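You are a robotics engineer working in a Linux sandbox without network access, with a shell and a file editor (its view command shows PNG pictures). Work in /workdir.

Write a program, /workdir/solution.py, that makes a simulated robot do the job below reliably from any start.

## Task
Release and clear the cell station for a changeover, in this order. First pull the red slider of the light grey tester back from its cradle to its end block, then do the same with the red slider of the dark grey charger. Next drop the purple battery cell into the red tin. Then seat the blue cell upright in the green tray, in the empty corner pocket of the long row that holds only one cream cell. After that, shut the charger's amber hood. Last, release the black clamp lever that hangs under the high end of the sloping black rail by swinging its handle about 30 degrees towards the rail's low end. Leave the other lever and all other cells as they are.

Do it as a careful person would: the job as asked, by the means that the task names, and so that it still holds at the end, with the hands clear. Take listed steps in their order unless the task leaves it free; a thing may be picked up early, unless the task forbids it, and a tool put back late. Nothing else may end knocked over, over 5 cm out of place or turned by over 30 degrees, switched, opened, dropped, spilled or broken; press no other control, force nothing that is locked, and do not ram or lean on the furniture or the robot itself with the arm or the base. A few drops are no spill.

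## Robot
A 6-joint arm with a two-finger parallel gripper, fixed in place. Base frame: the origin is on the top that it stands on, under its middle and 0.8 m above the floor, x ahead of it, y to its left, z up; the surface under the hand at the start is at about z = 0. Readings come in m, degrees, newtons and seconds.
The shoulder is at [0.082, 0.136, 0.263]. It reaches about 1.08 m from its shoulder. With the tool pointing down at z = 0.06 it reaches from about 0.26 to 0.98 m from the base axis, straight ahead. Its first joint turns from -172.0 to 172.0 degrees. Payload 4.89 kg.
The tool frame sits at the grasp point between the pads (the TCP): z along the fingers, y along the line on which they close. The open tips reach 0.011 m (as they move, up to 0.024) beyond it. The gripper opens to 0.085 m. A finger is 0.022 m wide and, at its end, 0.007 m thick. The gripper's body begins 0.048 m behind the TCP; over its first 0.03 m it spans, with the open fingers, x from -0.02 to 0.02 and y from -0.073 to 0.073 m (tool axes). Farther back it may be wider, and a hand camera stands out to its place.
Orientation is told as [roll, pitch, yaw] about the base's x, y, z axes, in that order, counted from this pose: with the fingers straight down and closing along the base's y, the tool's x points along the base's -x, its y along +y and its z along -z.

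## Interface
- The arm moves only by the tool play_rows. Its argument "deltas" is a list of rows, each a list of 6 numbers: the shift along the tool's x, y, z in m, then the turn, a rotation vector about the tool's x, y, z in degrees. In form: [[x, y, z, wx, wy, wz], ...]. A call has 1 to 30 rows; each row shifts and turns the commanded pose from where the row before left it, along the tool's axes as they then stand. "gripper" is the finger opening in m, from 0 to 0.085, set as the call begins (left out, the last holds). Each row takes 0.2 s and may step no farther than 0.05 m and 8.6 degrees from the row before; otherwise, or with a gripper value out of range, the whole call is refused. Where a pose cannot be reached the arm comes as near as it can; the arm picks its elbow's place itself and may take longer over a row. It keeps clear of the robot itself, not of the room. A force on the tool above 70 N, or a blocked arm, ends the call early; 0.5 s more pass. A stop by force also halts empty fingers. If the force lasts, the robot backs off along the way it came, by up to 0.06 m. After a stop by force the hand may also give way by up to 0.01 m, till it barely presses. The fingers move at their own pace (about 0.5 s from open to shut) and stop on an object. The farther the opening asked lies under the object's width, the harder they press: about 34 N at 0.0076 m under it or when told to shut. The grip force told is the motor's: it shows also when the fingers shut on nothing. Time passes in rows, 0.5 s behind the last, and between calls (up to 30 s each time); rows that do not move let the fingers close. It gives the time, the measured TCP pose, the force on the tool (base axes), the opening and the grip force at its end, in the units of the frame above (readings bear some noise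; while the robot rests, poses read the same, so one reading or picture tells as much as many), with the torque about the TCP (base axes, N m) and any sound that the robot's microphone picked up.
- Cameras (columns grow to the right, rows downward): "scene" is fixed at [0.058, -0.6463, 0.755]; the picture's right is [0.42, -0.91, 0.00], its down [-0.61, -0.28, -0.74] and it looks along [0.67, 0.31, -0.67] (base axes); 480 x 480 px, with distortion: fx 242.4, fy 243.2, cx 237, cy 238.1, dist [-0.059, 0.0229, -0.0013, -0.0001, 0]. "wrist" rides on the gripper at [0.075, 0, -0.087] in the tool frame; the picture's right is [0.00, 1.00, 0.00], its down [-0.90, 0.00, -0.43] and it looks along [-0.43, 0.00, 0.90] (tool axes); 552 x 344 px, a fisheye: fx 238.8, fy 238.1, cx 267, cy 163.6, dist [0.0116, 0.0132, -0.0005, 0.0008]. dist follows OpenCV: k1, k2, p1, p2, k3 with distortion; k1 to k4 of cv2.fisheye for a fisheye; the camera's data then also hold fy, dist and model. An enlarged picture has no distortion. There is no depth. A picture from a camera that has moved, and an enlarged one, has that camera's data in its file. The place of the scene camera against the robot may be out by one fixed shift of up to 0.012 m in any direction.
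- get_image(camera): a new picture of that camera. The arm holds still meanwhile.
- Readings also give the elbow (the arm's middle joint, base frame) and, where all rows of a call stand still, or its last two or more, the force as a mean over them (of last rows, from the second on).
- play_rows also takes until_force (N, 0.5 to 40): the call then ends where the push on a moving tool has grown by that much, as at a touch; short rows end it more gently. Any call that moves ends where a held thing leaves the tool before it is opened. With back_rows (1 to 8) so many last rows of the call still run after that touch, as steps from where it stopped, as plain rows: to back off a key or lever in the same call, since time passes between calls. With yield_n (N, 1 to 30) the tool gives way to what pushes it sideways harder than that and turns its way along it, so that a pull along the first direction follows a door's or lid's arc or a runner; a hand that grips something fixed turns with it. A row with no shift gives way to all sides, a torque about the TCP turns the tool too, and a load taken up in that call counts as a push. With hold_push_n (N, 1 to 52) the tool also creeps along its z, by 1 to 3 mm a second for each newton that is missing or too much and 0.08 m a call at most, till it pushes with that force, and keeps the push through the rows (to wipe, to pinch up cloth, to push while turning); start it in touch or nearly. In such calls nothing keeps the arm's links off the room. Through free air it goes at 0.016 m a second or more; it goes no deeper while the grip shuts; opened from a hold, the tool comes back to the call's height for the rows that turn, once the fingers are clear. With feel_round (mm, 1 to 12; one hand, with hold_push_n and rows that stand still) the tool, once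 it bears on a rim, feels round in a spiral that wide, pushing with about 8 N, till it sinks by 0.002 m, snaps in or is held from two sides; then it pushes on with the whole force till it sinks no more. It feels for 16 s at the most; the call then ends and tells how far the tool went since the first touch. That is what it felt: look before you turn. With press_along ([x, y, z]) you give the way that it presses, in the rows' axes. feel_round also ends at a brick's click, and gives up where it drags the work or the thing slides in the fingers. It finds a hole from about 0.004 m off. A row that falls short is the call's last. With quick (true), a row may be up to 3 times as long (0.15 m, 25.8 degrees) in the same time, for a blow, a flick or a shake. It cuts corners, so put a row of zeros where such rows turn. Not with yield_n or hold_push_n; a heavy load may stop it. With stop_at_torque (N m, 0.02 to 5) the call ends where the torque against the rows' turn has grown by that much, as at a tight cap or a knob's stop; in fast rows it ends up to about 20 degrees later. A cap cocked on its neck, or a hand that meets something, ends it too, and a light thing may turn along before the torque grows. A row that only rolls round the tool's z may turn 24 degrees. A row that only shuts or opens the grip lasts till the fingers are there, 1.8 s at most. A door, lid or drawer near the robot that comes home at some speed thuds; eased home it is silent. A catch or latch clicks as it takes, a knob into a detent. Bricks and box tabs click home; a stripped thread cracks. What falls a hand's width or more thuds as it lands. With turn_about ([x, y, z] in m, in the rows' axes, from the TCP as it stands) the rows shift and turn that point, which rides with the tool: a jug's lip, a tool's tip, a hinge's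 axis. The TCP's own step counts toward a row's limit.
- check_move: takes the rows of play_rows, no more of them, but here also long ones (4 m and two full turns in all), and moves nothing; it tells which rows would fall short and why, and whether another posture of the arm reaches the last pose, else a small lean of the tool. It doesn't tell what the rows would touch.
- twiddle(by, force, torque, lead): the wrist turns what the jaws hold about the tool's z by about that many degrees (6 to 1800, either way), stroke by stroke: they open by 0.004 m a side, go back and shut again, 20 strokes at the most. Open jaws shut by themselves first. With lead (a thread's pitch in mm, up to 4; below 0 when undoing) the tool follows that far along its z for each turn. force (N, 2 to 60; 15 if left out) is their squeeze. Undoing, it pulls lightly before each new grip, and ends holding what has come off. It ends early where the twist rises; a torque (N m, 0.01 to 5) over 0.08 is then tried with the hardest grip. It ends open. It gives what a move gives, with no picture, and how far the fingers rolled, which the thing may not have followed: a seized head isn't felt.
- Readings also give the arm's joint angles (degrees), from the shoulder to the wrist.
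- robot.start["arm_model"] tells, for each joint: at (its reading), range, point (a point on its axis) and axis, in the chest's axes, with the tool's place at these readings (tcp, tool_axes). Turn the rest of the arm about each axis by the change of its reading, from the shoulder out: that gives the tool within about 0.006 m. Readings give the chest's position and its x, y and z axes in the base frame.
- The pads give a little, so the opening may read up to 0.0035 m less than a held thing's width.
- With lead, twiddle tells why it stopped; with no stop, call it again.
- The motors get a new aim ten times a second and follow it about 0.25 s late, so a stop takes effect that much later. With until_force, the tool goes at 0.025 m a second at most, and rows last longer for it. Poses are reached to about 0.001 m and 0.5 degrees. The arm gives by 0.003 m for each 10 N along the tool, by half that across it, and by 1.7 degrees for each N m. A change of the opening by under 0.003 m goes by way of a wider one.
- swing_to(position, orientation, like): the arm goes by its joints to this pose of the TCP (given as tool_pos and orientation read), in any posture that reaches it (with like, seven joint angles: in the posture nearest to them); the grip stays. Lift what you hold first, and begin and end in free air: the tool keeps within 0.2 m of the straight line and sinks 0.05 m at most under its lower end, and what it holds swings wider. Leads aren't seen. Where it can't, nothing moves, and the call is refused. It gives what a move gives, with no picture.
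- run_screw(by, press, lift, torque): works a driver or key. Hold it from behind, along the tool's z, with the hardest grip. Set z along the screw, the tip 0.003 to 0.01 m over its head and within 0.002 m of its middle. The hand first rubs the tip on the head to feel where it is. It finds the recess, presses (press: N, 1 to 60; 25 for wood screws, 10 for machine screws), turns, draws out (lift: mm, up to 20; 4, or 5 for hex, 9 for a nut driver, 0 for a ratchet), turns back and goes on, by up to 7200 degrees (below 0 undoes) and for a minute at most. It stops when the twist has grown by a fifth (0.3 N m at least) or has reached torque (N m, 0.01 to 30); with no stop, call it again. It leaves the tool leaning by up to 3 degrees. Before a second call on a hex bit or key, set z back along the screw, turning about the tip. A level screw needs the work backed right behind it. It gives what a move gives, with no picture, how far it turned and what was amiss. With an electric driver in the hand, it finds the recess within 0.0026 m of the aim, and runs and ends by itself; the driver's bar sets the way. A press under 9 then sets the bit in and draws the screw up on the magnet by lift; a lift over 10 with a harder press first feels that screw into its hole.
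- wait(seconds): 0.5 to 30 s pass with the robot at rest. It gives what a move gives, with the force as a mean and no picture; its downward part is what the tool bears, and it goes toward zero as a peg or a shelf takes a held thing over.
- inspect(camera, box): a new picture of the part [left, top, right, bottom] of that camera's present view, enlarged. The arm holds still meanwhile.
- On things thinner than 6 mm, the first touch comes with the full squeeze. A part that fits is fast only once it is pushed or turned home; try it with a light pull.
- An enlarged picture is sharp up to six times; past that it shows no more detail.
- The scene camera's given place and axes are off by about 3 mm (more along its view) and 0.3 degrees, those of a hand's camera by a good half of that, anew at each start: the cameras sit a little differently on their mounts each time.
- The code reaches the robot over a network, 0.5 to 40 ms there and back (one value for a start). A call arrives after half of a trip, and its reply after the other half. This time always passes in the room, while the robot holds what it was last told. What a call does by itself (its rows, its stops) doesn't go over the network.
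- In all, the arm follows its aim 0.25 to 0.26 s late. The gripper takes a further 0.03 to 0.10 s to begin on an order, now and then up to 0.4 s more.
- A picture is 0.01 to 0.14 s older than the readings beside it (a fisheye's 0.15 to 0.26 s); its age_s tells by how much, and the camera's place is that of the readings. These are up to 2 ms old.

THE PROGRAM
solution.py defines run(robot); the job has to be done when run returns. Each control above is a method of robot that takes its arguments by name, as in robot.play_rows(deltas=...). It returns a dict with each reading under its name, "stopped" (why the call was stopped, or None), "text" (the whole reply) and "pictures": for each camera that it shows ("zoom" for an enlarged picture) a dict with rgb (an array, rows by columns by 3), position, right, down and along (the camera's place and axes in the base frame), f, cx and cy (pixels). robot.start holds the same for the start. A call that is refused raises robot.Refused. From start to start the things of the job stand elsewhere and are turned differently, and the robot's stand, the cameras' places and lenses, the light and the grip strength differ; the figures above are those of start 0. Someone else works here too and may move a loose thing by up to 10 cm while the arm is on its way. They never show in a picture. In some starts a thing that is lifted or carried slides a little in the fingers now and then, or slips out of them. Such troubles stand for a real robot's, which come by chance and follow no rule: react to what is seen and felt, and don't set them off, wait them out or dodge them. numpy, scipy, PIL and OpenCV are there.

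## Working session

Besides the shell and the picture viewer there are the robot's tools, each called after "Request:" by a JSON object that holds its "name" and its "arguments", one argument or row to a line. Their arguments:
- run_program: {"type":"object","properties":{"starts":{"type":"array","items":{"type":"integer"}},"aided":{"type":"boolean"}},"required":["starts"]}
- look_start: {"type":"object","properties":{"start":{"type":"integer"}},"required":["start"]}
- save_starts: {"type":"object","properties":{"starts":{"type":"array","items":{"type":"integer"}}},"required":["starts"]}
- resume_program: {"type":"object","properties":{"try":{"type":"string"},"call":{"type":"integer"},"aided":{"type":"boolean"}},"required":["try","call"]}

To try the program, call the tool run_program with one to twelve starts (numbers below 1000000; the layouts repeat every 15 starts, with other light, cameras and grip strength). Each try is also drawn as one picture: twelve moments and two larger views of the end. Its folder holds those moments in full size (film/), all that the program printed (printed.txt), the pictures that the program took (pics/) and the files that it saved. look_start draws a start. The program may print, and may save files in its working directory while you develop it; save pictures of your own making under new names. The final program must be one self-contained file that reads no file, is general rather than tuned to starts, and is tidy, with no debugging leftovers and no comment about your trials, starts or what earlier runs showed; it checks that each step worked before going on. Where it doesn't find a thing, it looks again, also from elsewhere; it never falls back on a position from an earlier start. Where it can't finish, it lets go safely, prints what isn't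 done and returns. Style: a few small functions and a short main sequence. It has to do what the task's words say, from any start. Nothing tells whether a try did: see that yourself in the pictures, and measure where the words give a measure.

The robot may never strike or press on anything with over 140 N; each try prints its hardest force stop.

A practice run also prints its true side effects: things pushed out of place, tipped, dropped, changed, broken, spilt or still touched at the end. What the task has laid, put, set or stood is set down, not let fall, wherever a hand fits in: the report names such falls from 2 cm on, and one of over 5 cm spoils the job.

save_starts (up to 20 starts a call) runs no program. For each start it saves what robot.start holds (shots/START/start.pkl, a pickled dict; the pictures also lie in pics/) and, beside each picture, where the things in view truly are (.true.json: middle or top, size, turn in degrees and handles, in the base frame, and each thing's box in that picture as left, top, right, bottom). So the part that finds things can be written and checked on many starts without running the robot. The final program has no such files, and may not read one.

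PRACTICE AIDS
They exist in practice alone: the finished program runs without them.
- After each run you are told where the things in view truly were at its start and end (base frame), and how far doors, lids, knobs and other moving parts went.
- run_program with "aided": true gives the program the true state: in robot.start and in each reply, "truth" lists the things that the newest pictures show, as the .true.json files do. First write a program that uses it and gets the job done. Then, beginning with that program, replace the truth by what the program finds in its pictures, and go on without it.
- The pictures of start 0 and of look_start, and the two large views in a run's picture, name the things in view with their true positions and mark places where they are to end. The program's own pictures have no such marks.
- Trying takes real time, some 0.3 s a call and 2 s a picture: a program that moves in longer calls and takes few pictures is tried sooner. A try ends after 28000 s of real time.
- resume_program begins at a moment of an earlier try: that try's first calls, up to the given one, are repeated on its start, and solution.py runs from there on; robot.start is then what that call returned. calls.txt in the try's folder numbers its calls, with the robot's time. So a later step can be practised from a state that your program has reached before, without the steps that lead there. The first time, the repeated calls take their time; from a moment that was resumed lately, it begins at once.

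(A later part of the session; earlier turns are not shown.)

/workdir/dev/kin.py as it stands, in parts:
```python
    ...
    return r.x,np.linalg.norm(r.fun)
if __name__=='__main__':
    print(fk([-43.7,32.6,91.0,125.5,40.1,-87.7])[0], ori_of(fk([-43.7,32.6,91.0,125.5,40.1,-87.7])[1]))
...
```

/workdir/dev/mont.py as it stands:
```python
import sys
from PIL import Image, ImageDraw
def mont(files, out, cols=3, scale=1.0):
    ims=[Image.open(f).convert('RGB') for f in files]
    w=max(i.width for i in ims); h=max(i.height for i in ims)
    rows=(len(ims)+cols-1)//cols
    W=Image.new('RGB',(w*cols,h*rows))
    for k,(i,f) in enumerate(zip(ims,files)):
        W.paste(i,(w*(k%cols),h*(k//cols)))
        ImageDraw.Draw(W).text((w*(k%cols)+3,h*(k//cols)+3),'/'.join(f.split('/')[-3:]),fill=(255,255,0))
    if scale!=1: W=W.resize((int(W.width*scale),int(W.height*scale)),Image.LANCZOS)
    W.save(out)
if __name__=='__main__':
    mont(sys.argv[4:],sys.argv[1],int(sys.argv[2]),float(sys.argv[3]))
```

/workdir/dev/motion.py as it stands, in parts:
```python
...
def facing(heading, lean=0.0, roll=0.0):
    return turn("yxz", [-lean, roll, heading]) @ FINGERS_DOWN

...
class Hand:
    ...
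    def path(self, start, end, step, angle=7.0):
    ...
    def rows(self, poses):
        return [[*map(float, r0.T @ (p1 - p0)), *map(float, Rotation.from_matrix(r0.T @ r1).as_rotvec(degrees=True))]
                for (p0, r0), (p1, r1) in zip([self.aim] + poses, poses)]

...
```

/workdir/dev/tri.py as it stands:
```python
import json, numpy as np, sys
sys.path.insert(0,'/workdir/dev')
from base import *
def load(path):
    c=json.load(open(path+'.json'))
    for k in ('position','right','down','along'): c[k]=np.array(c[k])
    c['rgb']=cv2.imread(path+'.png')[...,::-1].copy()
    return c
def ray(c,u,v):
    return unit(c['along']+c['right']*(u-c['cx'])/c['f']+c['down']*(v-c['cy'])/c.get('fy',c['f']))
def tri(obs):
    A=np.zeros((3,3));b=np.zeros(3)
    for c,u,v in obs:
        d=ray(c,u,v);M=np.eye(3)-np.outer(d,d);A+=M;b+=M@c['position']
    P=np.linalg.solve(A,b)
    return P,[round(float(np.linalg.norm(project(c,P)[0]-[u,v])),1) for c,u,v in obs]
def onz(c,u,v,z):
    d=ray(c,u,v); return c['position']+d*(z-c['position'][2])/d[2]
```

Request:
{"name": "run_program", "arguments": {
  "starts": [2],
  "aided": true
}}

```text
start 2: the program ran to its end; ended at 14 s after 19 calls; force stops 0; side effects: none; picture: runs/007_start2/film.png
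truly, at the start (base frame, m): red tester probe middle [0.268, -0.732, 0.056], slid to 0.013 (shut 0.0, open 0.013); red charger probe middle [0.06, -0.529, 0.056], slid to 0.013 (shut 0.0, open 0.013); purple returned cell middle [-0.064, -0.746, 0.035], turned -90.0 degrees; red reject tin middle [0.395, -0.517, 0.048], turned -176.0 degrees; blue returned cell middle [0.09, -0.688, 0.035], turned -45.0 degrees; green finished tray pocket one top [0.365, -0.796, 0.003], turned -45.0 degrees; amber charger hood middle [0.077, -0.456, 0.093], turned to 80.0 degrees (shut 0.0, open 80.0); left black clamp lever middle [0.682, -0.752, 0.209], turned to -0.0 degrees (shut 0.0, open 32.0)
truly, at the end (base frame, m): red tester probe middle [0.268, -0.732, 0.056], slid to 0.013 (shut 0.0, open 0.013); red charger probe middle [0.06, -0.529, 0.056], slid to 0.013 (shut 0.0, open 0.013); purple returned cell middle [-0.064, -0.746, 0.035], turned -90.0 degrees; red reject tin middle [0.395, -0.517, 0.048], turned -176.0 degrees; blue returned cell middle [0.09, -0.688, 0.035], turned -45.0 degrees; green finished tray pocket one top [0.365, -0.796, 0.003], turned -45.0 degrees; amber charger hood middle [0.077, -0.456, 0.093], turned to 80.0 degrees (shut 0.0, open 80.0); left black clamp lever middle [0.682, -0.752, 0.209], turned to -0.0 degrees (shut 0.0, open 32.0); black charge dial middle [0.159, -0.517, 0.049], turned to 0.0 degrees (shut 0.0, open 90.0); orange charge button middle [0.119, -0.585, 0.045], slid to -0.0 (shut 0.0, open 0.003)
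truly, parts that move: red tester probe slides from 0 (shut) to 13 (open) mm: 13 at the start, 13 to 13 on the way, 13 at the end; red charger probe slides from 0 (shut) to 13 (open) mm: 13 at the start, 13 to 13 on the way, 13 at the end; amber charger hood turns from 0 (shut) to 80 (open) degrees: 80 at the start, 80 to 80 on the way, 80 at the end; left black clamp lever turns from 0 (shut) to 32 (open) degrees: -0 at the start, -0 to -0 on the way, -0 at the end; orange charge button slides from 0 (shut) to 3 (open) mm: -0 at the start, -0 to -0 on the way, -0 at the end; black charge dial turns from 0 (shut) to 90 (open) degrees: 0 at the start, 0 to 0 on the way, 0 at the end; green test button slides from 0 (shut) to 3 (open) mm: -0 at the start, -0 to -0 on the way, -0 at the end; charger contact pin slides from 0 (shut) to 4 (open) mm: -0 at the start, -0 to -0 on the way, -0 at the end
STOP stopped in row 5: the arm was blocked (hand on something outside); the commanded pose is now the measured one [-0.0255 -0.023  -0.0492]
```

```bash
cd /workdir; cat runs/007_start2/log.txt; python3 dev/mont.py /tmp/a.png 2 1.2 runs/007_start2/pics/*_wrist.png
```

```text
0.21 8 0 every row is in reach
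0.21 8 30 every row is in reach
0.21 -40 30 every row is in reach
0.21 -80 30 every row is in reach
0.21 -80 50 every row is in reach
0.21 60 30 would fall short: row 6, 7, 8 (row 6: the arm would meet the robot's body; short by 0.034 m and 4.0 degrees; no clear posture reaches the last pose from here; it does with the tool turned by [-17.0, 20.0, -15.0] degrees about the base axes)
0.066 8 0 every row is in reach
0.066 8 30 every row is in reach
0.066 -40 30 every row is in reach
0.066 -80 30 every row is in reach
0.066 -80 50 every row is in reach
0.066 60 30 every row is in reach
dict_keys(['stopped', 'text', 'every row is in reach', 'truth', 'pictures'])
```

View /tmp/a.png

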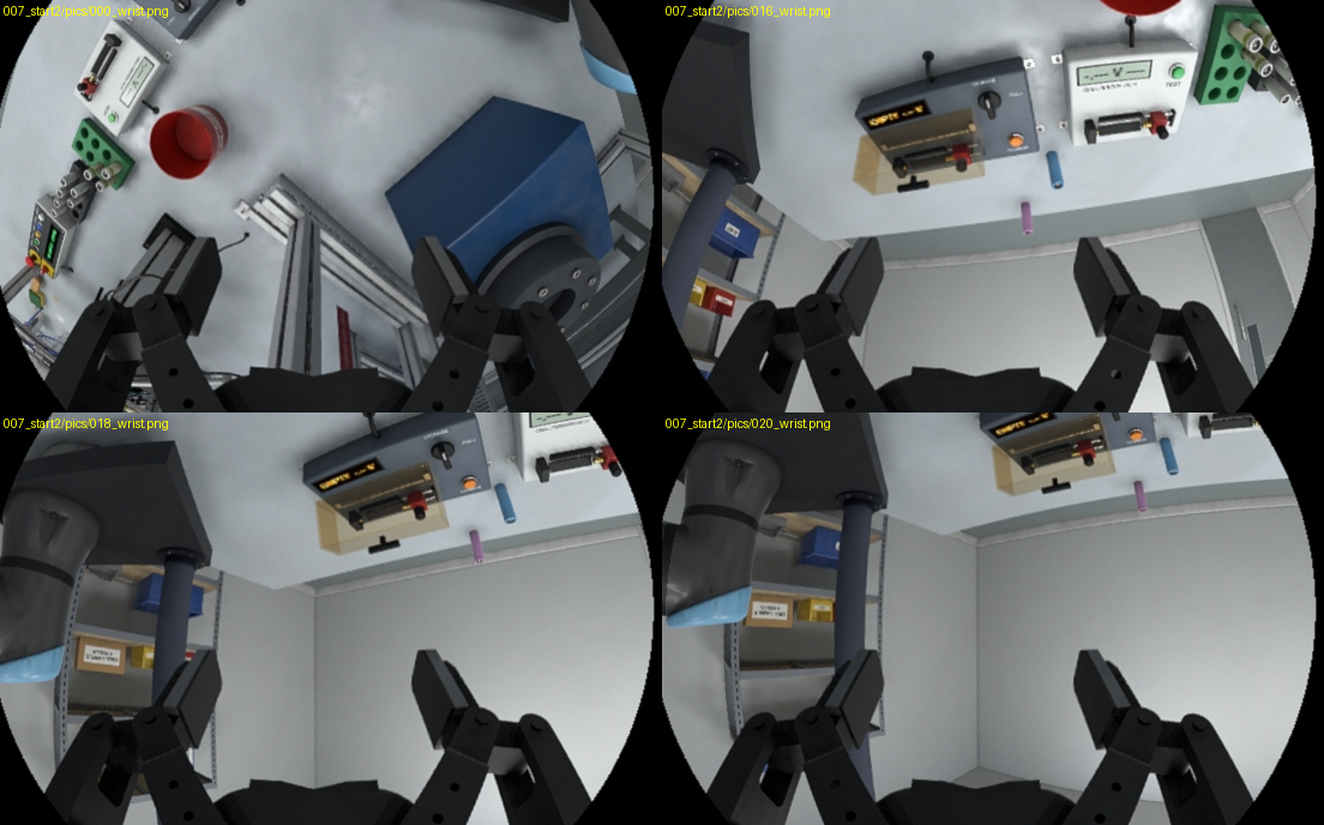

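```bash
cd /workdir/dev; cat > e7.py <<'EOF'
import re
def run(robot):
    h=Hand(robot)
    f=open('log.txt','w')
    for z in (0.08,0.22):
      for r in (0.40,0.47,0.54,0.62,0.70,0.78,0.86):
        def P(j1):
            az=np.radians(j1)+np.arcsin(0.134/r); return np.array([0.06+r*np.cos(az),r*np.sin(az),z]),facing(j1)
        js=list(np.arange(-100,-127,-1.0))
        poses=h.path(h.aim,P(-100),0.3,30)[-1:]+[P(j) for j in js]
        t=robot.check_move(deltas=h.rows(poses))['text']
        m=re.search(r'row (\d+)',t)
        print(z,r,js[int(m.group(1))-2] if m else None,t[-200:] if r==0.54 else '',file=f)
EOF
cat motion.py e7.py > ../solution.py
```

```text
(no output)
```

Request:
{"name": "run_program", "arguments": {
  "starts": [2]
}}

```text
start 2: the program ran to its end; ended at 0 s after 14 calls; force stops 0; side effects: none; picture: runs/008_start2/film.png
truly, at the start (base frame, m): red tester probe middle [0.268, -0.732, 0.056], slid to 0.013 (shut 0.0, open 0.013); red charger probe middle [0.06, -0.529, 0.056], slid to 0.013 (shut 0.0, open 0.013); purple returned cell middle [-0.064, -0.746, 0.035], turned -90.0 degrees; red reject tin middle [0.395, -0.517, 0.048], turned -176.0 degrees; blue returned cell middle [0.09, -0.688, 0.035], turned -45.0 degrees; green finished tray pocket one top [0.365, -0.796, 0.003], turned -45.0 degrees; amber charger hood middle [0.077, -0.456, 0.093], turned to 80.0 degrees (shut 0.0, open 80.0); left black clamp lever middle [0.682, -0.752, 0.209], turned to -0.0 degrees (shut 0.0, open 32.0)
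truly, at the end (base frame, m): red tester probe middle [0.268, -0.732, 0.056], slid to 0.013 (shut 0.0, open 0.013); red charger probe middle [0.06, -0.529, 0.056], slid to 0.013 (shut 0.0, open 0.013); purple returned cell middle [-0.064, -0.746, 0.035], turned -90.0 degrees; red reject tin middle [0.395, -0.517, 0.048], turned -176.0 degrees; blue returned cell middle [0.09, -0.688, 0.035], turned -45.0 degrees; green finished tray pocket one top [0.365, -0.796, 0.003], turned -45.0 degrees; amber charger hood middle [0.077, -0.456, 0.093], turned to 80.0 degrees (shut 0.0, open 80.0); left black clamp lever middle [0.682, -0.752, 0.209], turned to -0.0 degrees (shut 0.0, open 32.0)
truly, parts that move: red tester probe slides from 0 (shut) to 13 (open) mm: 13 at the start, 13 to 13 on the way, 13 at the end; red charger probe slides from 0 (shut) to 13 (open) mm: 13 at the start, 13 to 13 on the way, 13 at the end; amber charger hood turns from 0 (shut) to 80 (open) degrees: 80 at the start, 80 to 80 on the way, 80 at the end; left black clamp lever turns from 0 (shut) to 32 (open) degrees: -0 at the start, -0 to -0 on the way, -0 at the end
```

```bash
cd /workdir; cat runs/008_start2/log.txt; cd dev; cat > t.py <<'EOF'
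from tri import *
def rayf(c,u,v):
    x,y=(u-c['cx'])/c['f'],(v-c['cy'])/c['fy']; r=np.hypot(x,y); th=r
    for i in range(5): th=r/(1+c['dist'][0]*th**2+c['dist'][1]*th**4)
    return c['along']*np.cos(th)+np.sin(th)*(c['right']*x+c['down']*y)/r
A=np.zeros((3,3));b=np.zeros(3)
for k,u,v in ((18,150,118),(20,163,70),(16,57,133)):
    c=load('/workdir/runs/007_start2/pics/%03d_wrist'%k); d=rayf(c,u,v);M=np.eye(3)-np.outer(d,d);A+=M;b+=M@c['position']
print(np.linalg.solve(A,b))
EOF
python3 t.py
```

```text
0.08 0.4 -110.0 
0.08 0.47 -110.0 
0.08 0.54 -110.0 row 12, 13, 14, 15, 16, 17, 18, 19, 20, 21, 22, 23, 24, 25, 26, 27, 28 (row 12: the arm would meet the robot's body; short by 0.003 m and 0.0 degrees; no clear posture reaches the last pose from here)
0.08 0.62 -114.0 
0.08 0.7 -119.0 
0.08 0.78 None 
0.08 0.86 None 
0.22 0.4 -107.0 
0.22 0.47 -115.0 
0.22 0.54 -115.0 would fall short: row 17, 18, 19, 20, 21, 22, 23, 24, 25, 26, 27, 28 (row 17: the arm would meet the robot's body; short by 0.006 m and 1.0 degrees; no clear posture reaches the last pose from here)
0.22 0.62 -110.0 
0.22 0.7 -113.0 
0.22 0.78 -119.0 
0.22 0.86 None 
[-0.09011483 -0.16162651  0.08910806]
```

```bash
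cd /workdir/dev; cat > dm.py <<'EOF'
import pickle,sys,cv2,numpy as np,glob
def sheet(items,out,cols,size):
    rows=(len(items)+cols-1)//cols
    W=np.zeros((rows*size,cols*size,3),np.uint8)
    for k,(tag,im) in enumerate(items):
        s=size/max(im.shape[:2]); im=cv2.resize(im,None,fx=s,fy=s,interpolation=cv2.INTER_AREA)[:size,:size].copy()
        cv2.putText(im,tag,(3,14),0,0.45,(255,255,0),1,cv2.LINE_AA)
        W[k//cols*size:k//cols*size+im.shape[0],k%cols*size:k%cols*size+im.shape[1]]=im
    cv2.imwrite(out,W[...,::-1])
if __name__=='__main__':
    items=[]
    for f in sys.argv[4:]:
        for d in pickle.load(open(f,'rb')):
            if sys.argv[3]=='all' or any(d['tag'].startswith(t) for t in sys.argv[3].split(',')): items.append((f.split('/')[-2][4:]+' '+d['tag'],d['view']['rgb']))
    sheet(items,'/tmp/a.png',int(sys.argv[1]),int(sys.argv[2]))
EOF
python3 dm.py 7 260 all ../runs/006_start8/data.pkl
```

```text
(no output)
```

View /tmp/a.png

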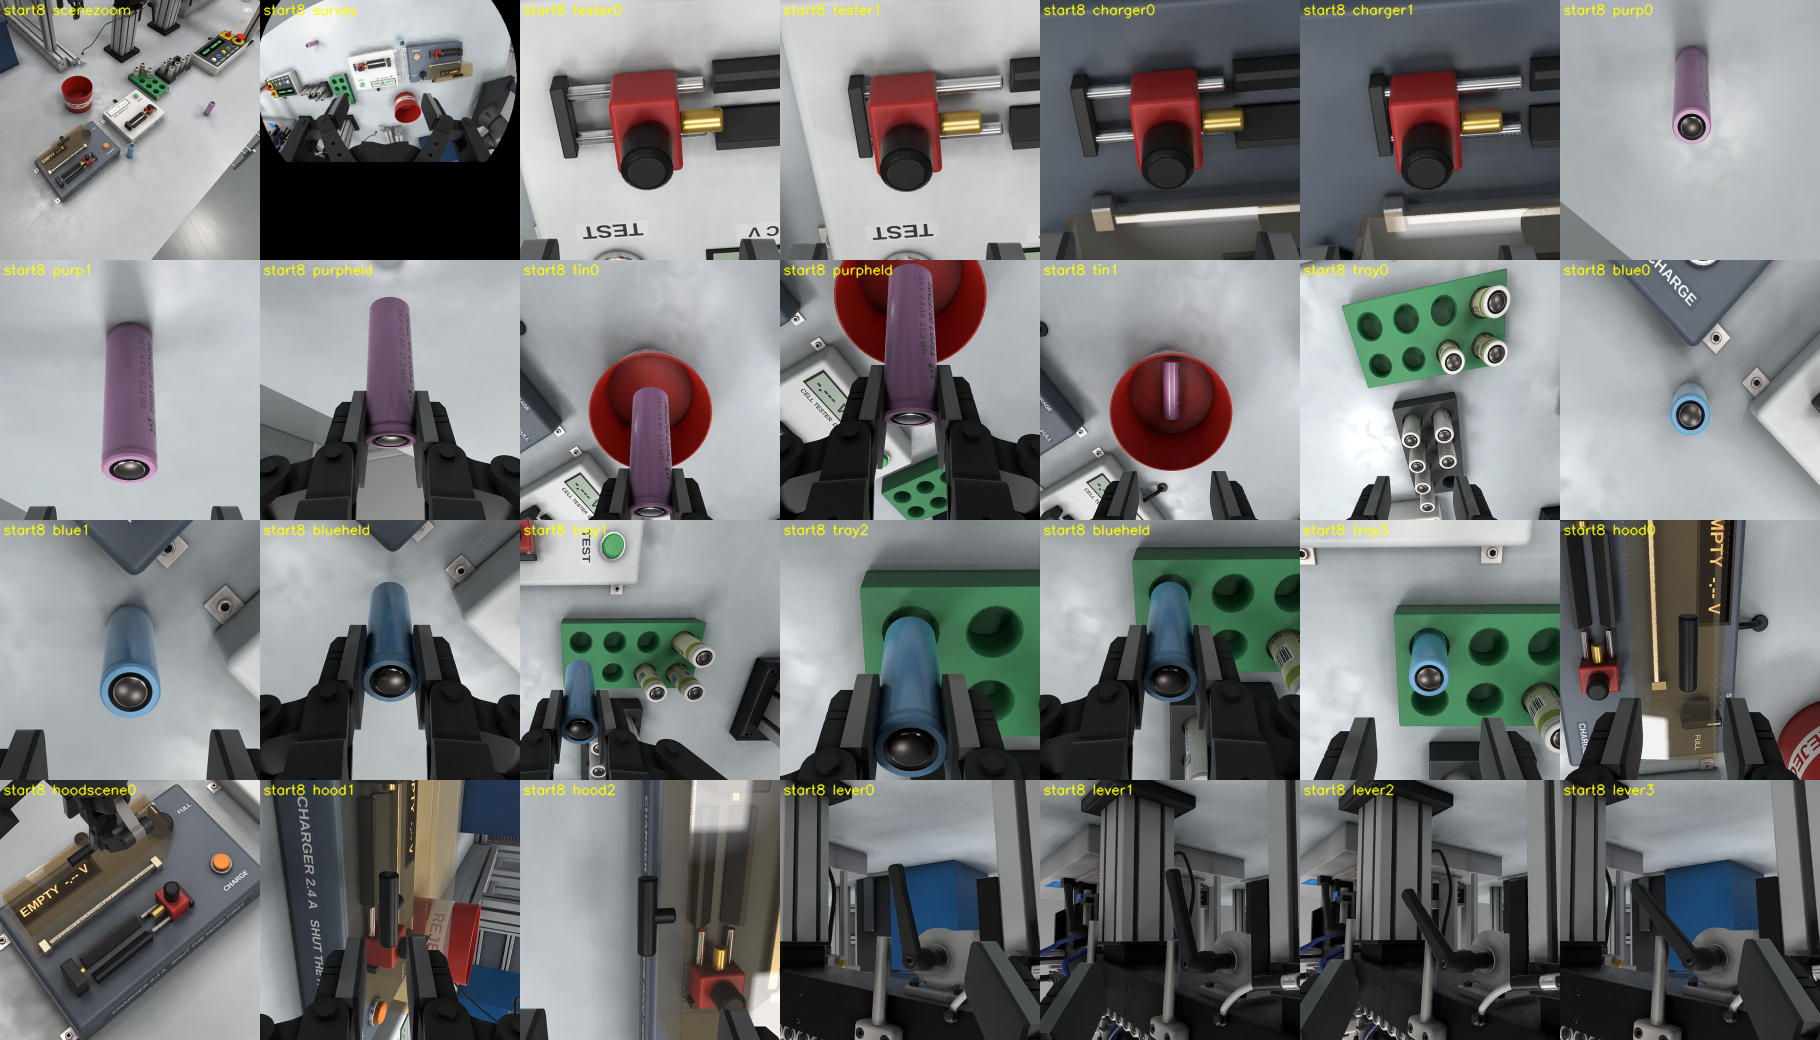

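Request:
{"name": "save_starts", "arguments": {
  "starts": [15,16,17,18,19,20,21,22,23,24,25,26,27,28,29,30,31,32,33,34]
}}

```text
shots/15: start.pkl, pics/000_scene.true.json, pics/000_wrist.true.json
shots/16: start.pkl, pics/000_scene.true.json, pics/000_wrist.true.json
shots/17: start.pkl, pics/000_scene.true.json, pics/000_wrist.true.json
shots/18: start.pkl, pics/000_scene.true.json, pics/000_wrist.true.json
shots/19: start.pkl, pics/000_scene.true.json, pics/000_wrist.true.json
shots/20: start.pkl, pics/000_scene.true.json, pics/000_wrist.true.json
shots/21: start.pkl, pics/000_scene.true.json, pics/000_wrist.true.json
shots/22: start.pkl, pics/000_scene.true.json, pics/000_wrist.true.json
shots/23: start.pkl, pics/000_scene.true.json, pics/000_wrist.true.json
shots/24: start.pkl, pics/000_scene.true.json, pics/000_wrist.true.json
shots/25: start.pkl, pics/000_scene.true.json, pics/000_wrist.true.json
shots/26: start.pkl, pics/000_scene.true.json, pics/000_wrist.true.json
shots/27: start.pkl, pics/000_scene.true.json, pics/000_wrist.true.json
shots/28: start.pkl, pics/000_scene.true.json, pics/000_wrist.true.json
shots/29: start.pkl, pics/000_scene.true.json, pics/000_wrist.true.json
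shots/30: start.pkl, pics/000_scene.true.json, pics/000_wrist.true.json
shots/31: start.pkl, pics/000_scene.true.json, pics/000_wrist.true.json
shots/32: start.pkl, pics/000_scene.true.json, pics/000_wrist.true.json
shots/33: start.pkl, pics/000_scene.true.json, pics/000_wrist.true.json
shots/34: start.pkl, pics/000_scene.true.json, pics/000_wrist.true.json
```

Request:
{"name": "save_starts", "arguments": {
  "starts": [35,36,37,38,39,40,41,42,43,44,45,46,47,48,49,50,51,52,53,54]
}}

```text
shots/35: start.pkl, pics/000_scene.true.json, pics/000_wrist.true.json
shots/36: start.pkl, pics/000_scene.true.json, pics/000_wrist.true.json
shots/37: start.pkl, pics/000_scene.true.json, pics/000_wrist.true.json
shots/38: start.pkl, pics/000_scene.true.json, pics/000_wrist.true.json
shots/39: start.pkl, pics/000_scene.true.json, pics/000_wrist.true.json
shots/40: start.pkl, pics/000_scene.true.json, pics/000_wrist.true.json
shots/41: start.pkl, pics/000_scene.true.json, pics/000_wrist.true.json
shots/42: start.pkl, pics/000_scene.true.json, pics/000_wrist.true.json
shots/43: start.pkl, pics/000_scene.true.json, pics/000_wrist.true.json
shots/44: start.pkl, pics/000_scene.true.json, pics/000_wrist.true.json
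shots/45: start.pkl, pics/000_scene.true.json, pics/000_wrist.true.json
shots/46: start.pkl, pics/000_scene.true.json, pics/000_wrist.true.json
shots/47: start.pkl, pics/000_scene.true.json, pics/000_wrist.true.json
shots/48: start.pkl, pics/000_scene.true.json, pics/000_wrist.true.json
shots/49: start.pkl, pics/000_scene.true.json, pics/000_wrist.true.json
shots/50: start.pkl, pics/000_scene.true.json, pics/000_wrist.true.json
shots/51: start.pkl, pics/000_scene.true.json, pics/000_wrist.true.json
shots/52: start.pkl, pics/000_scene.true.json, pics/000_wrist.true.json
shots/53: start.pkl, pics/000_scene.true.json, pics/000_wrist.true.json
shots/54: start.pkl, pics/000_scene.true.json, pics/000_wrist.true.json
```

```bash
cd /workdir/dev; cat > t.py <<'EOF'
import pickle,json,numpy as np,cv2
from motion import *
from dm import sheet
def balance(rgb):
    px=rgb.reshape(-1,3).astype(np.float32); v=px.max(1)
    g=px[(v>60)&(v<245)&(px.min(1)>0.68*v)]
    g=g[g.sum(1)>np.median(g.sum(1))]
    c=np.median(g/g.mean(1,keepdims=True),0); return c,np.median(g.mean(1))
items=[];stats={}
for s in range(55):
    d=pickle.load(open(f'../shots/{s}/start.pkl','rb'))
    out=[]
    for cam in ('scene','wrist'):
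        v=d['pictures'][cam]; c,l=balance(v['rgb']); out.append((np.round(c,2),round(l)))
        im=v['rgb']/c; hsv=cv2.cvtColor((im/255).astype(np.float32),cv2.COLOR_RGB2HSV)
        for t in json.load(open(f'../shots/{s}/pics/000_{cam}.true.json'))['things']:
            if 'box' in t and any(k in t['name'] for k in ('returned','tin','probe','orange','green')):
                b=np.maximum(t['box'],0); p=hsv[b[1]:b[3]+1,b[0]:b[2]+1].reshape(-1,3)
                if len(p)<12: continue
                ch=p[:,1]*p[:,2]; p=p[ch>=np.percentile(ch,80)]
                hm=np.degrees(np.angle(np.exp(1j*np.radians(p[:,0])).mean()))
                stats.setdefault(t['name'],[]).append((hm,np.median(p[:,1]),np.median(p[:,2])*255/l))
    if s%5==0: print(s,out, json.load(open(f'../shots/{s}/pics/000_scene.true.json'))['things'][2]['centre'], d['tool_pos'], d['pictures']['scene']['position'])
    if s>=15: items.append((str(s),d['pictures']['scene']['rgb']))
for n,l in stats.items(): print(n,len(l),np.round(np.percentile(l,[2,10,50,90,98],axis=0).T,2).tolist())
sheet(items,'/tmp/a.png',8,200)
EOF
python3 t.py
```

```text
0 [(array([1.01, 1.02, 0.97], dtype=float32), 169), (array([0.99, 1.01, 1.  ], dtype=float32), 212)] [0.864, -0.483, 0.035] [0.6402, 0.042, 0.4253] [ 0.058  -0.6463  0.755 ]
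5 [(array([1.01, 1.  , 0.99], dtype=float32), 168), (array([1.  , 1.01, 1.  ], dtype=float32), 190)] [0.666, -0.396, 0.035] [0.3336, -0.4536, 0.3468] [ 0.4023 -0.4958  0.5921]
10 [(array([1.05, 1.  , 0.95], dtype=float32), 170), (array([1., 1., 1.], dtype=float32), 219)] [0.751, -0.532, 0.035] [0.563, -0.2544, 0.3267] [ 0.4045 -0.6421  0.7553]
15 [(array([1.  , 1.01, 0.99], dtype=float32), 162), (array([0.99, 1.02, 0.99], dtype=float32), 192)] [0.864, -0.483, 0.035] [0.5361, 0.1631, 0.329] [ 0.0585 -0.6432  0.5979]
20 [(array([0.99, 1.  , 1.01], dtype=float32), 177), (array([1.  , 1.  , 1.01], dtype=float32), 205)] [0.666, -0.396, 0.035] [0.5617, 0.1205, 0.3257] [ 0.2248 -0.6422  0.5953]
25 [(array([1.  , 1.02, 0.98], dtype=float32), 158), (array([1.  , 1.01, 0.98], dtype=float32), 160)] [0.751, -0.532, 0.035] [0.3612, -0.4331, 0.359] [ 0.0589 -0.4966  0.5957]
30 [(array([0.95, 1.01, 1.04], dtype=float32), 136), (array([1.  , 1.01, 0.99], dtype=float32), 196)] [0.864, -0.483, 0.035] [0.4144, -0.1844, 0.3717] [ 0.227  -0.6439  0.5954]
35 [(array([1.01, 1.01, 0.97], dtype=float32), 172), (array([1.01, 1.01, 0.98], dtype=float32), 202)] [0.666, -0.396, 0.035] [0.5144, -0.2261, 0.4094] [ 0.2258 -0.4931  0.5951]
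40 [(array([0.99, 1.01, 1.  ], dtype=float32), 152), (array([0.98, 1.01, 1.01], dtype=float32), 210)] [0.751, -0.532, 0.035] [0.5299, -0.0162, 0.4087] [ 0.0581 -0.6458  0.7554]
45 [(array([1.  , 1.  , 0.99], dtype=float32), 170), (array([0.98, 1.  , 1.01], dtype=float32), 168)] [0.864, -0.483, 0.035] [0.2422, -0.498, 0.3761] [ 0.401  -0.6425  0.7537]
50 [(array([0.99, 1.01, 1.  ], dtype=float32), 138), (array([1.01, 1.  , 0.99], dtype=float32), 163)] [0.666, -0.396, 0.035] [0.3075, -0.312, 0.3954] [ 0.0593 -0.4962  0.5966]
red tester probe 108 [[4.09, 5.33, 8.34, 11.94, 14.77], [0.47, 0.51, 0.58, 0.62, 0.63], [0.53, 0.63, 0.71, 0.8, 0.84]]
red charger probe 109 [[-141.2, 0.77, 8.03, 14.43, 19.0], [0.08, 0.49, 0.58, 0.63, 0.67], [0.56, 0.6, 0.7, 0.79, 0.85]]
purple returned cell 106 [[-89.48, -51.05, -45.08, -39.45, -2.41], [0.02, 0.17, 0.23, 0.24, 0.25], [0.59, 0.65, 0.73, 0.91, 1.1]]
red reject tin 109 [[-47.53, 2.15, 2.75, 3.11, 3.29], [0.02, 0.79, 0.89, 0.92, 0.93], [0.48, 0.55, 0.63, 0.73, 1.03]]
blue returned cell 110 [[-155.51, -154.54, -153.39, -152.58, -151.44], [0.07, 0.25, 0.38, 0.43, 0.44], [0.6, 0.64, 0.73, 0.97, 1.08]]
orange charge button 52 [[18.42, 22.6, 25.22, 28.68, 32.54], [0.43, 0.5, 0.64, 0.72, 0.75], [1.14, 1.16, 1.26, 1.34, 1.37]]
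green test button 28 [[122.78, 124.59, 128.94, 130.46, 130.86], [0.29, 0.33, 0.48, 0.56, 0.6], [0.88, 0.9, 0.95, 1.07, 1.11]]
green finished tray 16 [[134.08, 134.84, 136.77, 137.86, 138.92], [0.37, 0.38, 0.43, 0.46, 0.47], [0.65, 0.7, 0.76, 0.85, 0.87]]
```

View /tmp/a.png

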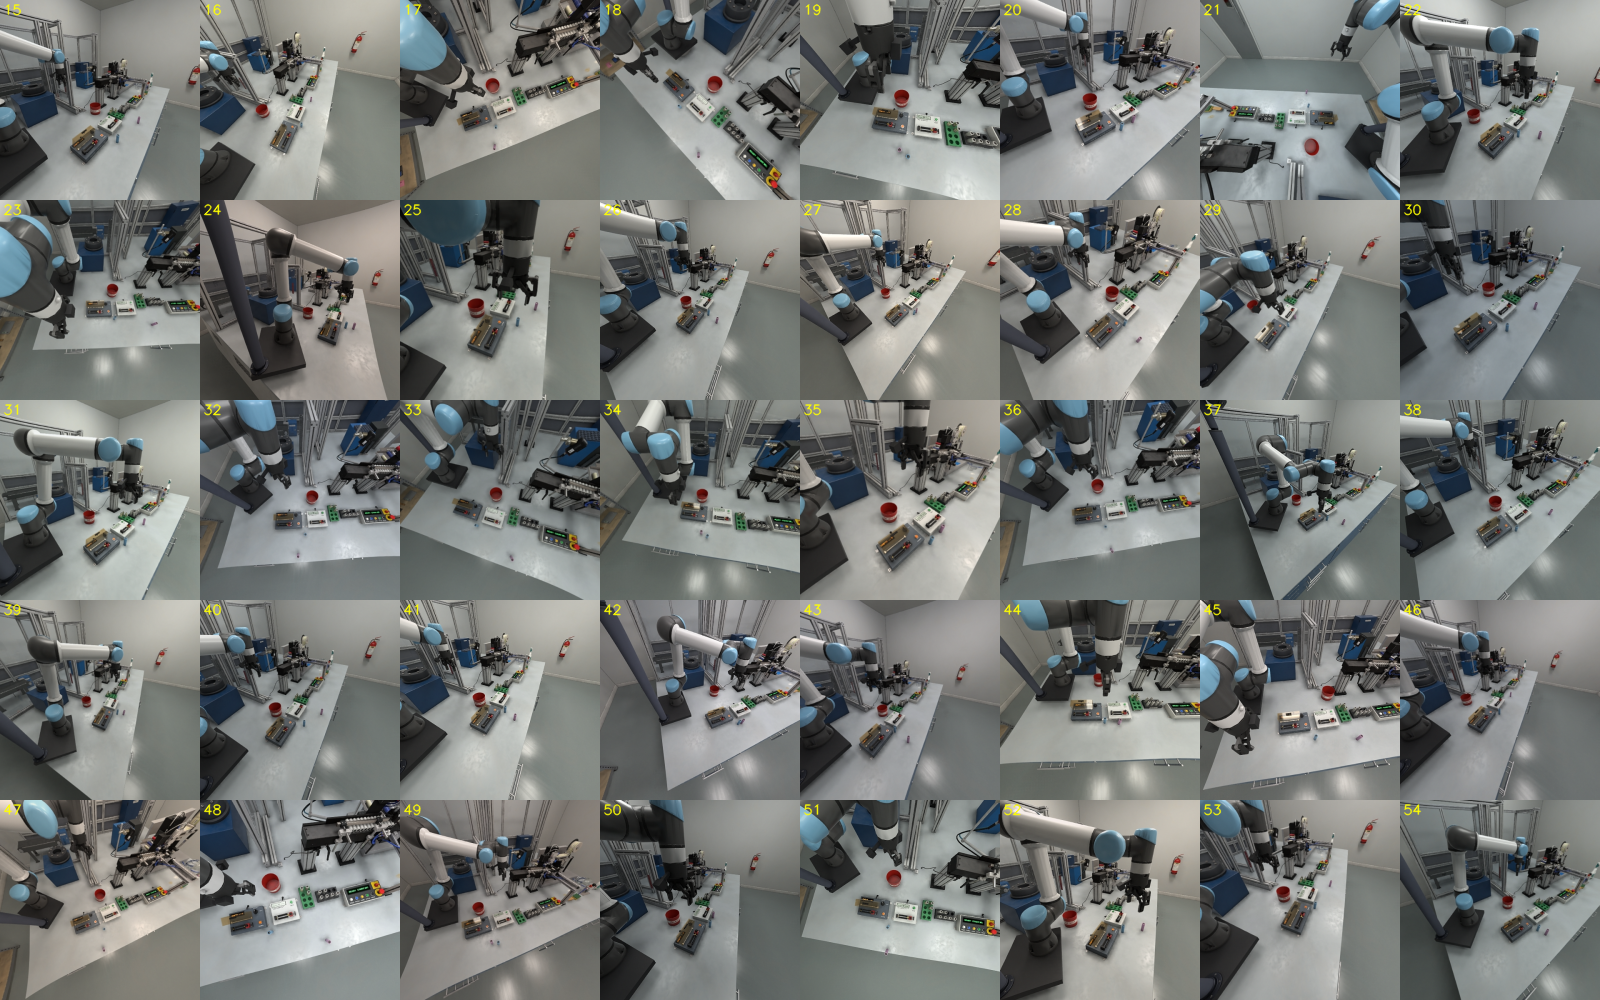

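```bash
cd /workdir; ls; ls dev runs; cat dev/motion.py
```

```text
dev
pics
runs
shots
solution.py
start0
dev:
base.py
dm.py
e1.py
e2.py
e3.py
e4.py
e5.py
e6.py
e7.py
kin.py
mont.py
motion.py
t.py
tri.py

runs:
002_start14
003_start14
004_start14
005_start14
006_start0
006_start2
006_start4
006_start8
007_start2
008_start2
import cv2
import numpy as np
from scipy.optimize import least_squares
from scipy.spatial.transform import Rotation

UP = np.array([0.0, 0.0, 1.0])
FINGERS_DOWN = np.diag([-1.0, 1.0, -1.0])
TIP = 0.022

class Unfinished(Exception):
    pass

def unit(v):
    return np.asarray(v, float) / np.linalg.norm(v)

def turn(axes, angles):
    return Rotation.from_euler(axes, angles, degrees=True).as_matrix()

def wrap(angle):
    return (angle + 180) % 360 - 180

def bearing(v):
    return np.degrees(np.arctan2(v[1], v[0]))

def facing(heading, lean=0.0, roll=0.0):
    return turn("yxz", [-lean, roll, heading]) @ FINGERS_DOWN

def project(view, points):
    p = np.asarray(points) - view["position"]
    x, y, z = p @ view["right"], p @ view["down"], p @ view["along"]
    r = np.maximum(np.hypot(x, y), 1e-9)
    fisheye = view.get("model") == "fisheye"
    t = np.arctan2(r, z) if fisheye else np.minimum(r / np.maximum(z, 1e-6), 10)
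    k = view.get("dist", [0, 0])
    scale = t * (1 + k[0] * t**2 + k[1] * t**4) / r
    return np.stack([view["cx"] + view["f"] * scale * x, view["cy"] + view.get("fy", view["f"]) * scale * y], -1)

class Hand:
    def __init__(self, robot):
        self.robot = robot
        self.read(robot.start)
        self.aim = self.pos, self.rot
        self.lenses = robot.start["pictures"]
        w = self.lenses["wrist"]
        self.mount = {k: self.rot.T @ w[k] for k in ("right", "down", "along")}
        self.eye = self.rot.T @ (w["position"] - self.pos)
        self.axis = np.array(robot.start["arm_model"]["point"][0])

    def read(self, reply):
        self.last = reply
        self.pos = np.array(reply["tool_pos"])
        self.rot = turn("xyz", reply["orientation"]) @ FINGERS_DOWN
        self.gap = reply["finger_gap"]
        self.force = np.array(reply["wrist_force"])

    def ahead(self, pos):
        r = pos - self.axis
        return bearing(r) - np.degrees(np.arcsin(min(1, 0.134 / np.hypot(*r[:2]))))

    def heading(self, pos, rot):
        return self.ahead(pos) + wrap(bearing(rot[:, 1]) - 90 - self.ahead(pos))

    def path(self, start, end, step, angle=7.0):
        (p0, r0), (p1, r1) = start, end
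        h0, h1 = self.heading(p0, r0), self.heading(p1, r1)
        level = turn("z", -h0) @ r0
        tilt = Rotation.from_matrix(level.T @ turn("z", -h1) @ r1).as_rotvec()
        n = max(np.linalg.norm(p1 - p0) / step, (abs(h1 - h0) + np.degrees(np.linalg.norm(tilt))) / angle)
        pace = np.ones(int(n) + 1)
        if n > 2: pace = np.r_[0.3, 0.7, pace[1:], 0.6, 0.2]
        return [(p0 + s * (p1 - p0), turn("z", h0 + s * (h1 - h0)) @ level @ Rotation.from_rotvec(s * tilt).as_matrix()) for s in np.cumsum(pace) / pace.sum()]

    def rows(self, poses):
        return [[*map(float, r0.T @ (p1 - p0)), *map(float, Rotation.from_matrix(r0.T @ r1).as_rotvec(degrees=True))]
                for (p0, r0), (p1, r1) in zip([self.aim] + poses, poses)]

    def follow(self, poses, **options):
        for i in range(0, len(poses), 30):
            part = poses[i:i + 30]
            reply = self.robot.play_rows(deltas=self.rows(part), **options)
            self.read(reply)
            self.aim = part[-1]
            if reply["stopped"] or np.linalg.norm(self.pos - self.aim[0]) > 0.008:
                print('STOP', reply['stopped'], np.round(self.pos-self.aim[0],4))
                self.aim = self.pos, self.rot
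                return False
        return True

    def move(self, pos, rot=None, step=0.04, **options):
        end = np.array(pos, float), self.aim[1] if rot is None else rot
        return self.follow(self.path(self.aim, end, step) + [end], **options)

    def grip(self, gap):
        self.follow([self.aim], gripper=gap)

    def camera(self, name):
        if name == "scene":
            return self.lenses[name]
        return {**self.lenses[name], "position": self.pos + self.rot @ self.eye, **{k: self.rot @ v for k, v in self.mount.items()}}

    def picture(self, name="wrist"):
        r = self.robot.get_image(camera=name)
        self.truth = r.get('truth')
        return r["pictures"][name]

    def zoom(self, point, radius, name="wrist"):
        view = self.camera(name)
        size = np.array(view["rgb"].shape[1::-1])
        half = np.clip(view["f"] * radius / np.linalg.norm(point - view["position"]), 40, size.min() / 2)
        mid = np.clip(project(view, point), half, size - half)
        r = self.robot.inspect(camera=name, box=[int(v) for v in (*(mid - half), *(mid + half))])
        self.truth = r.get('truth')
        return r["pictures"]["zoom"]
```

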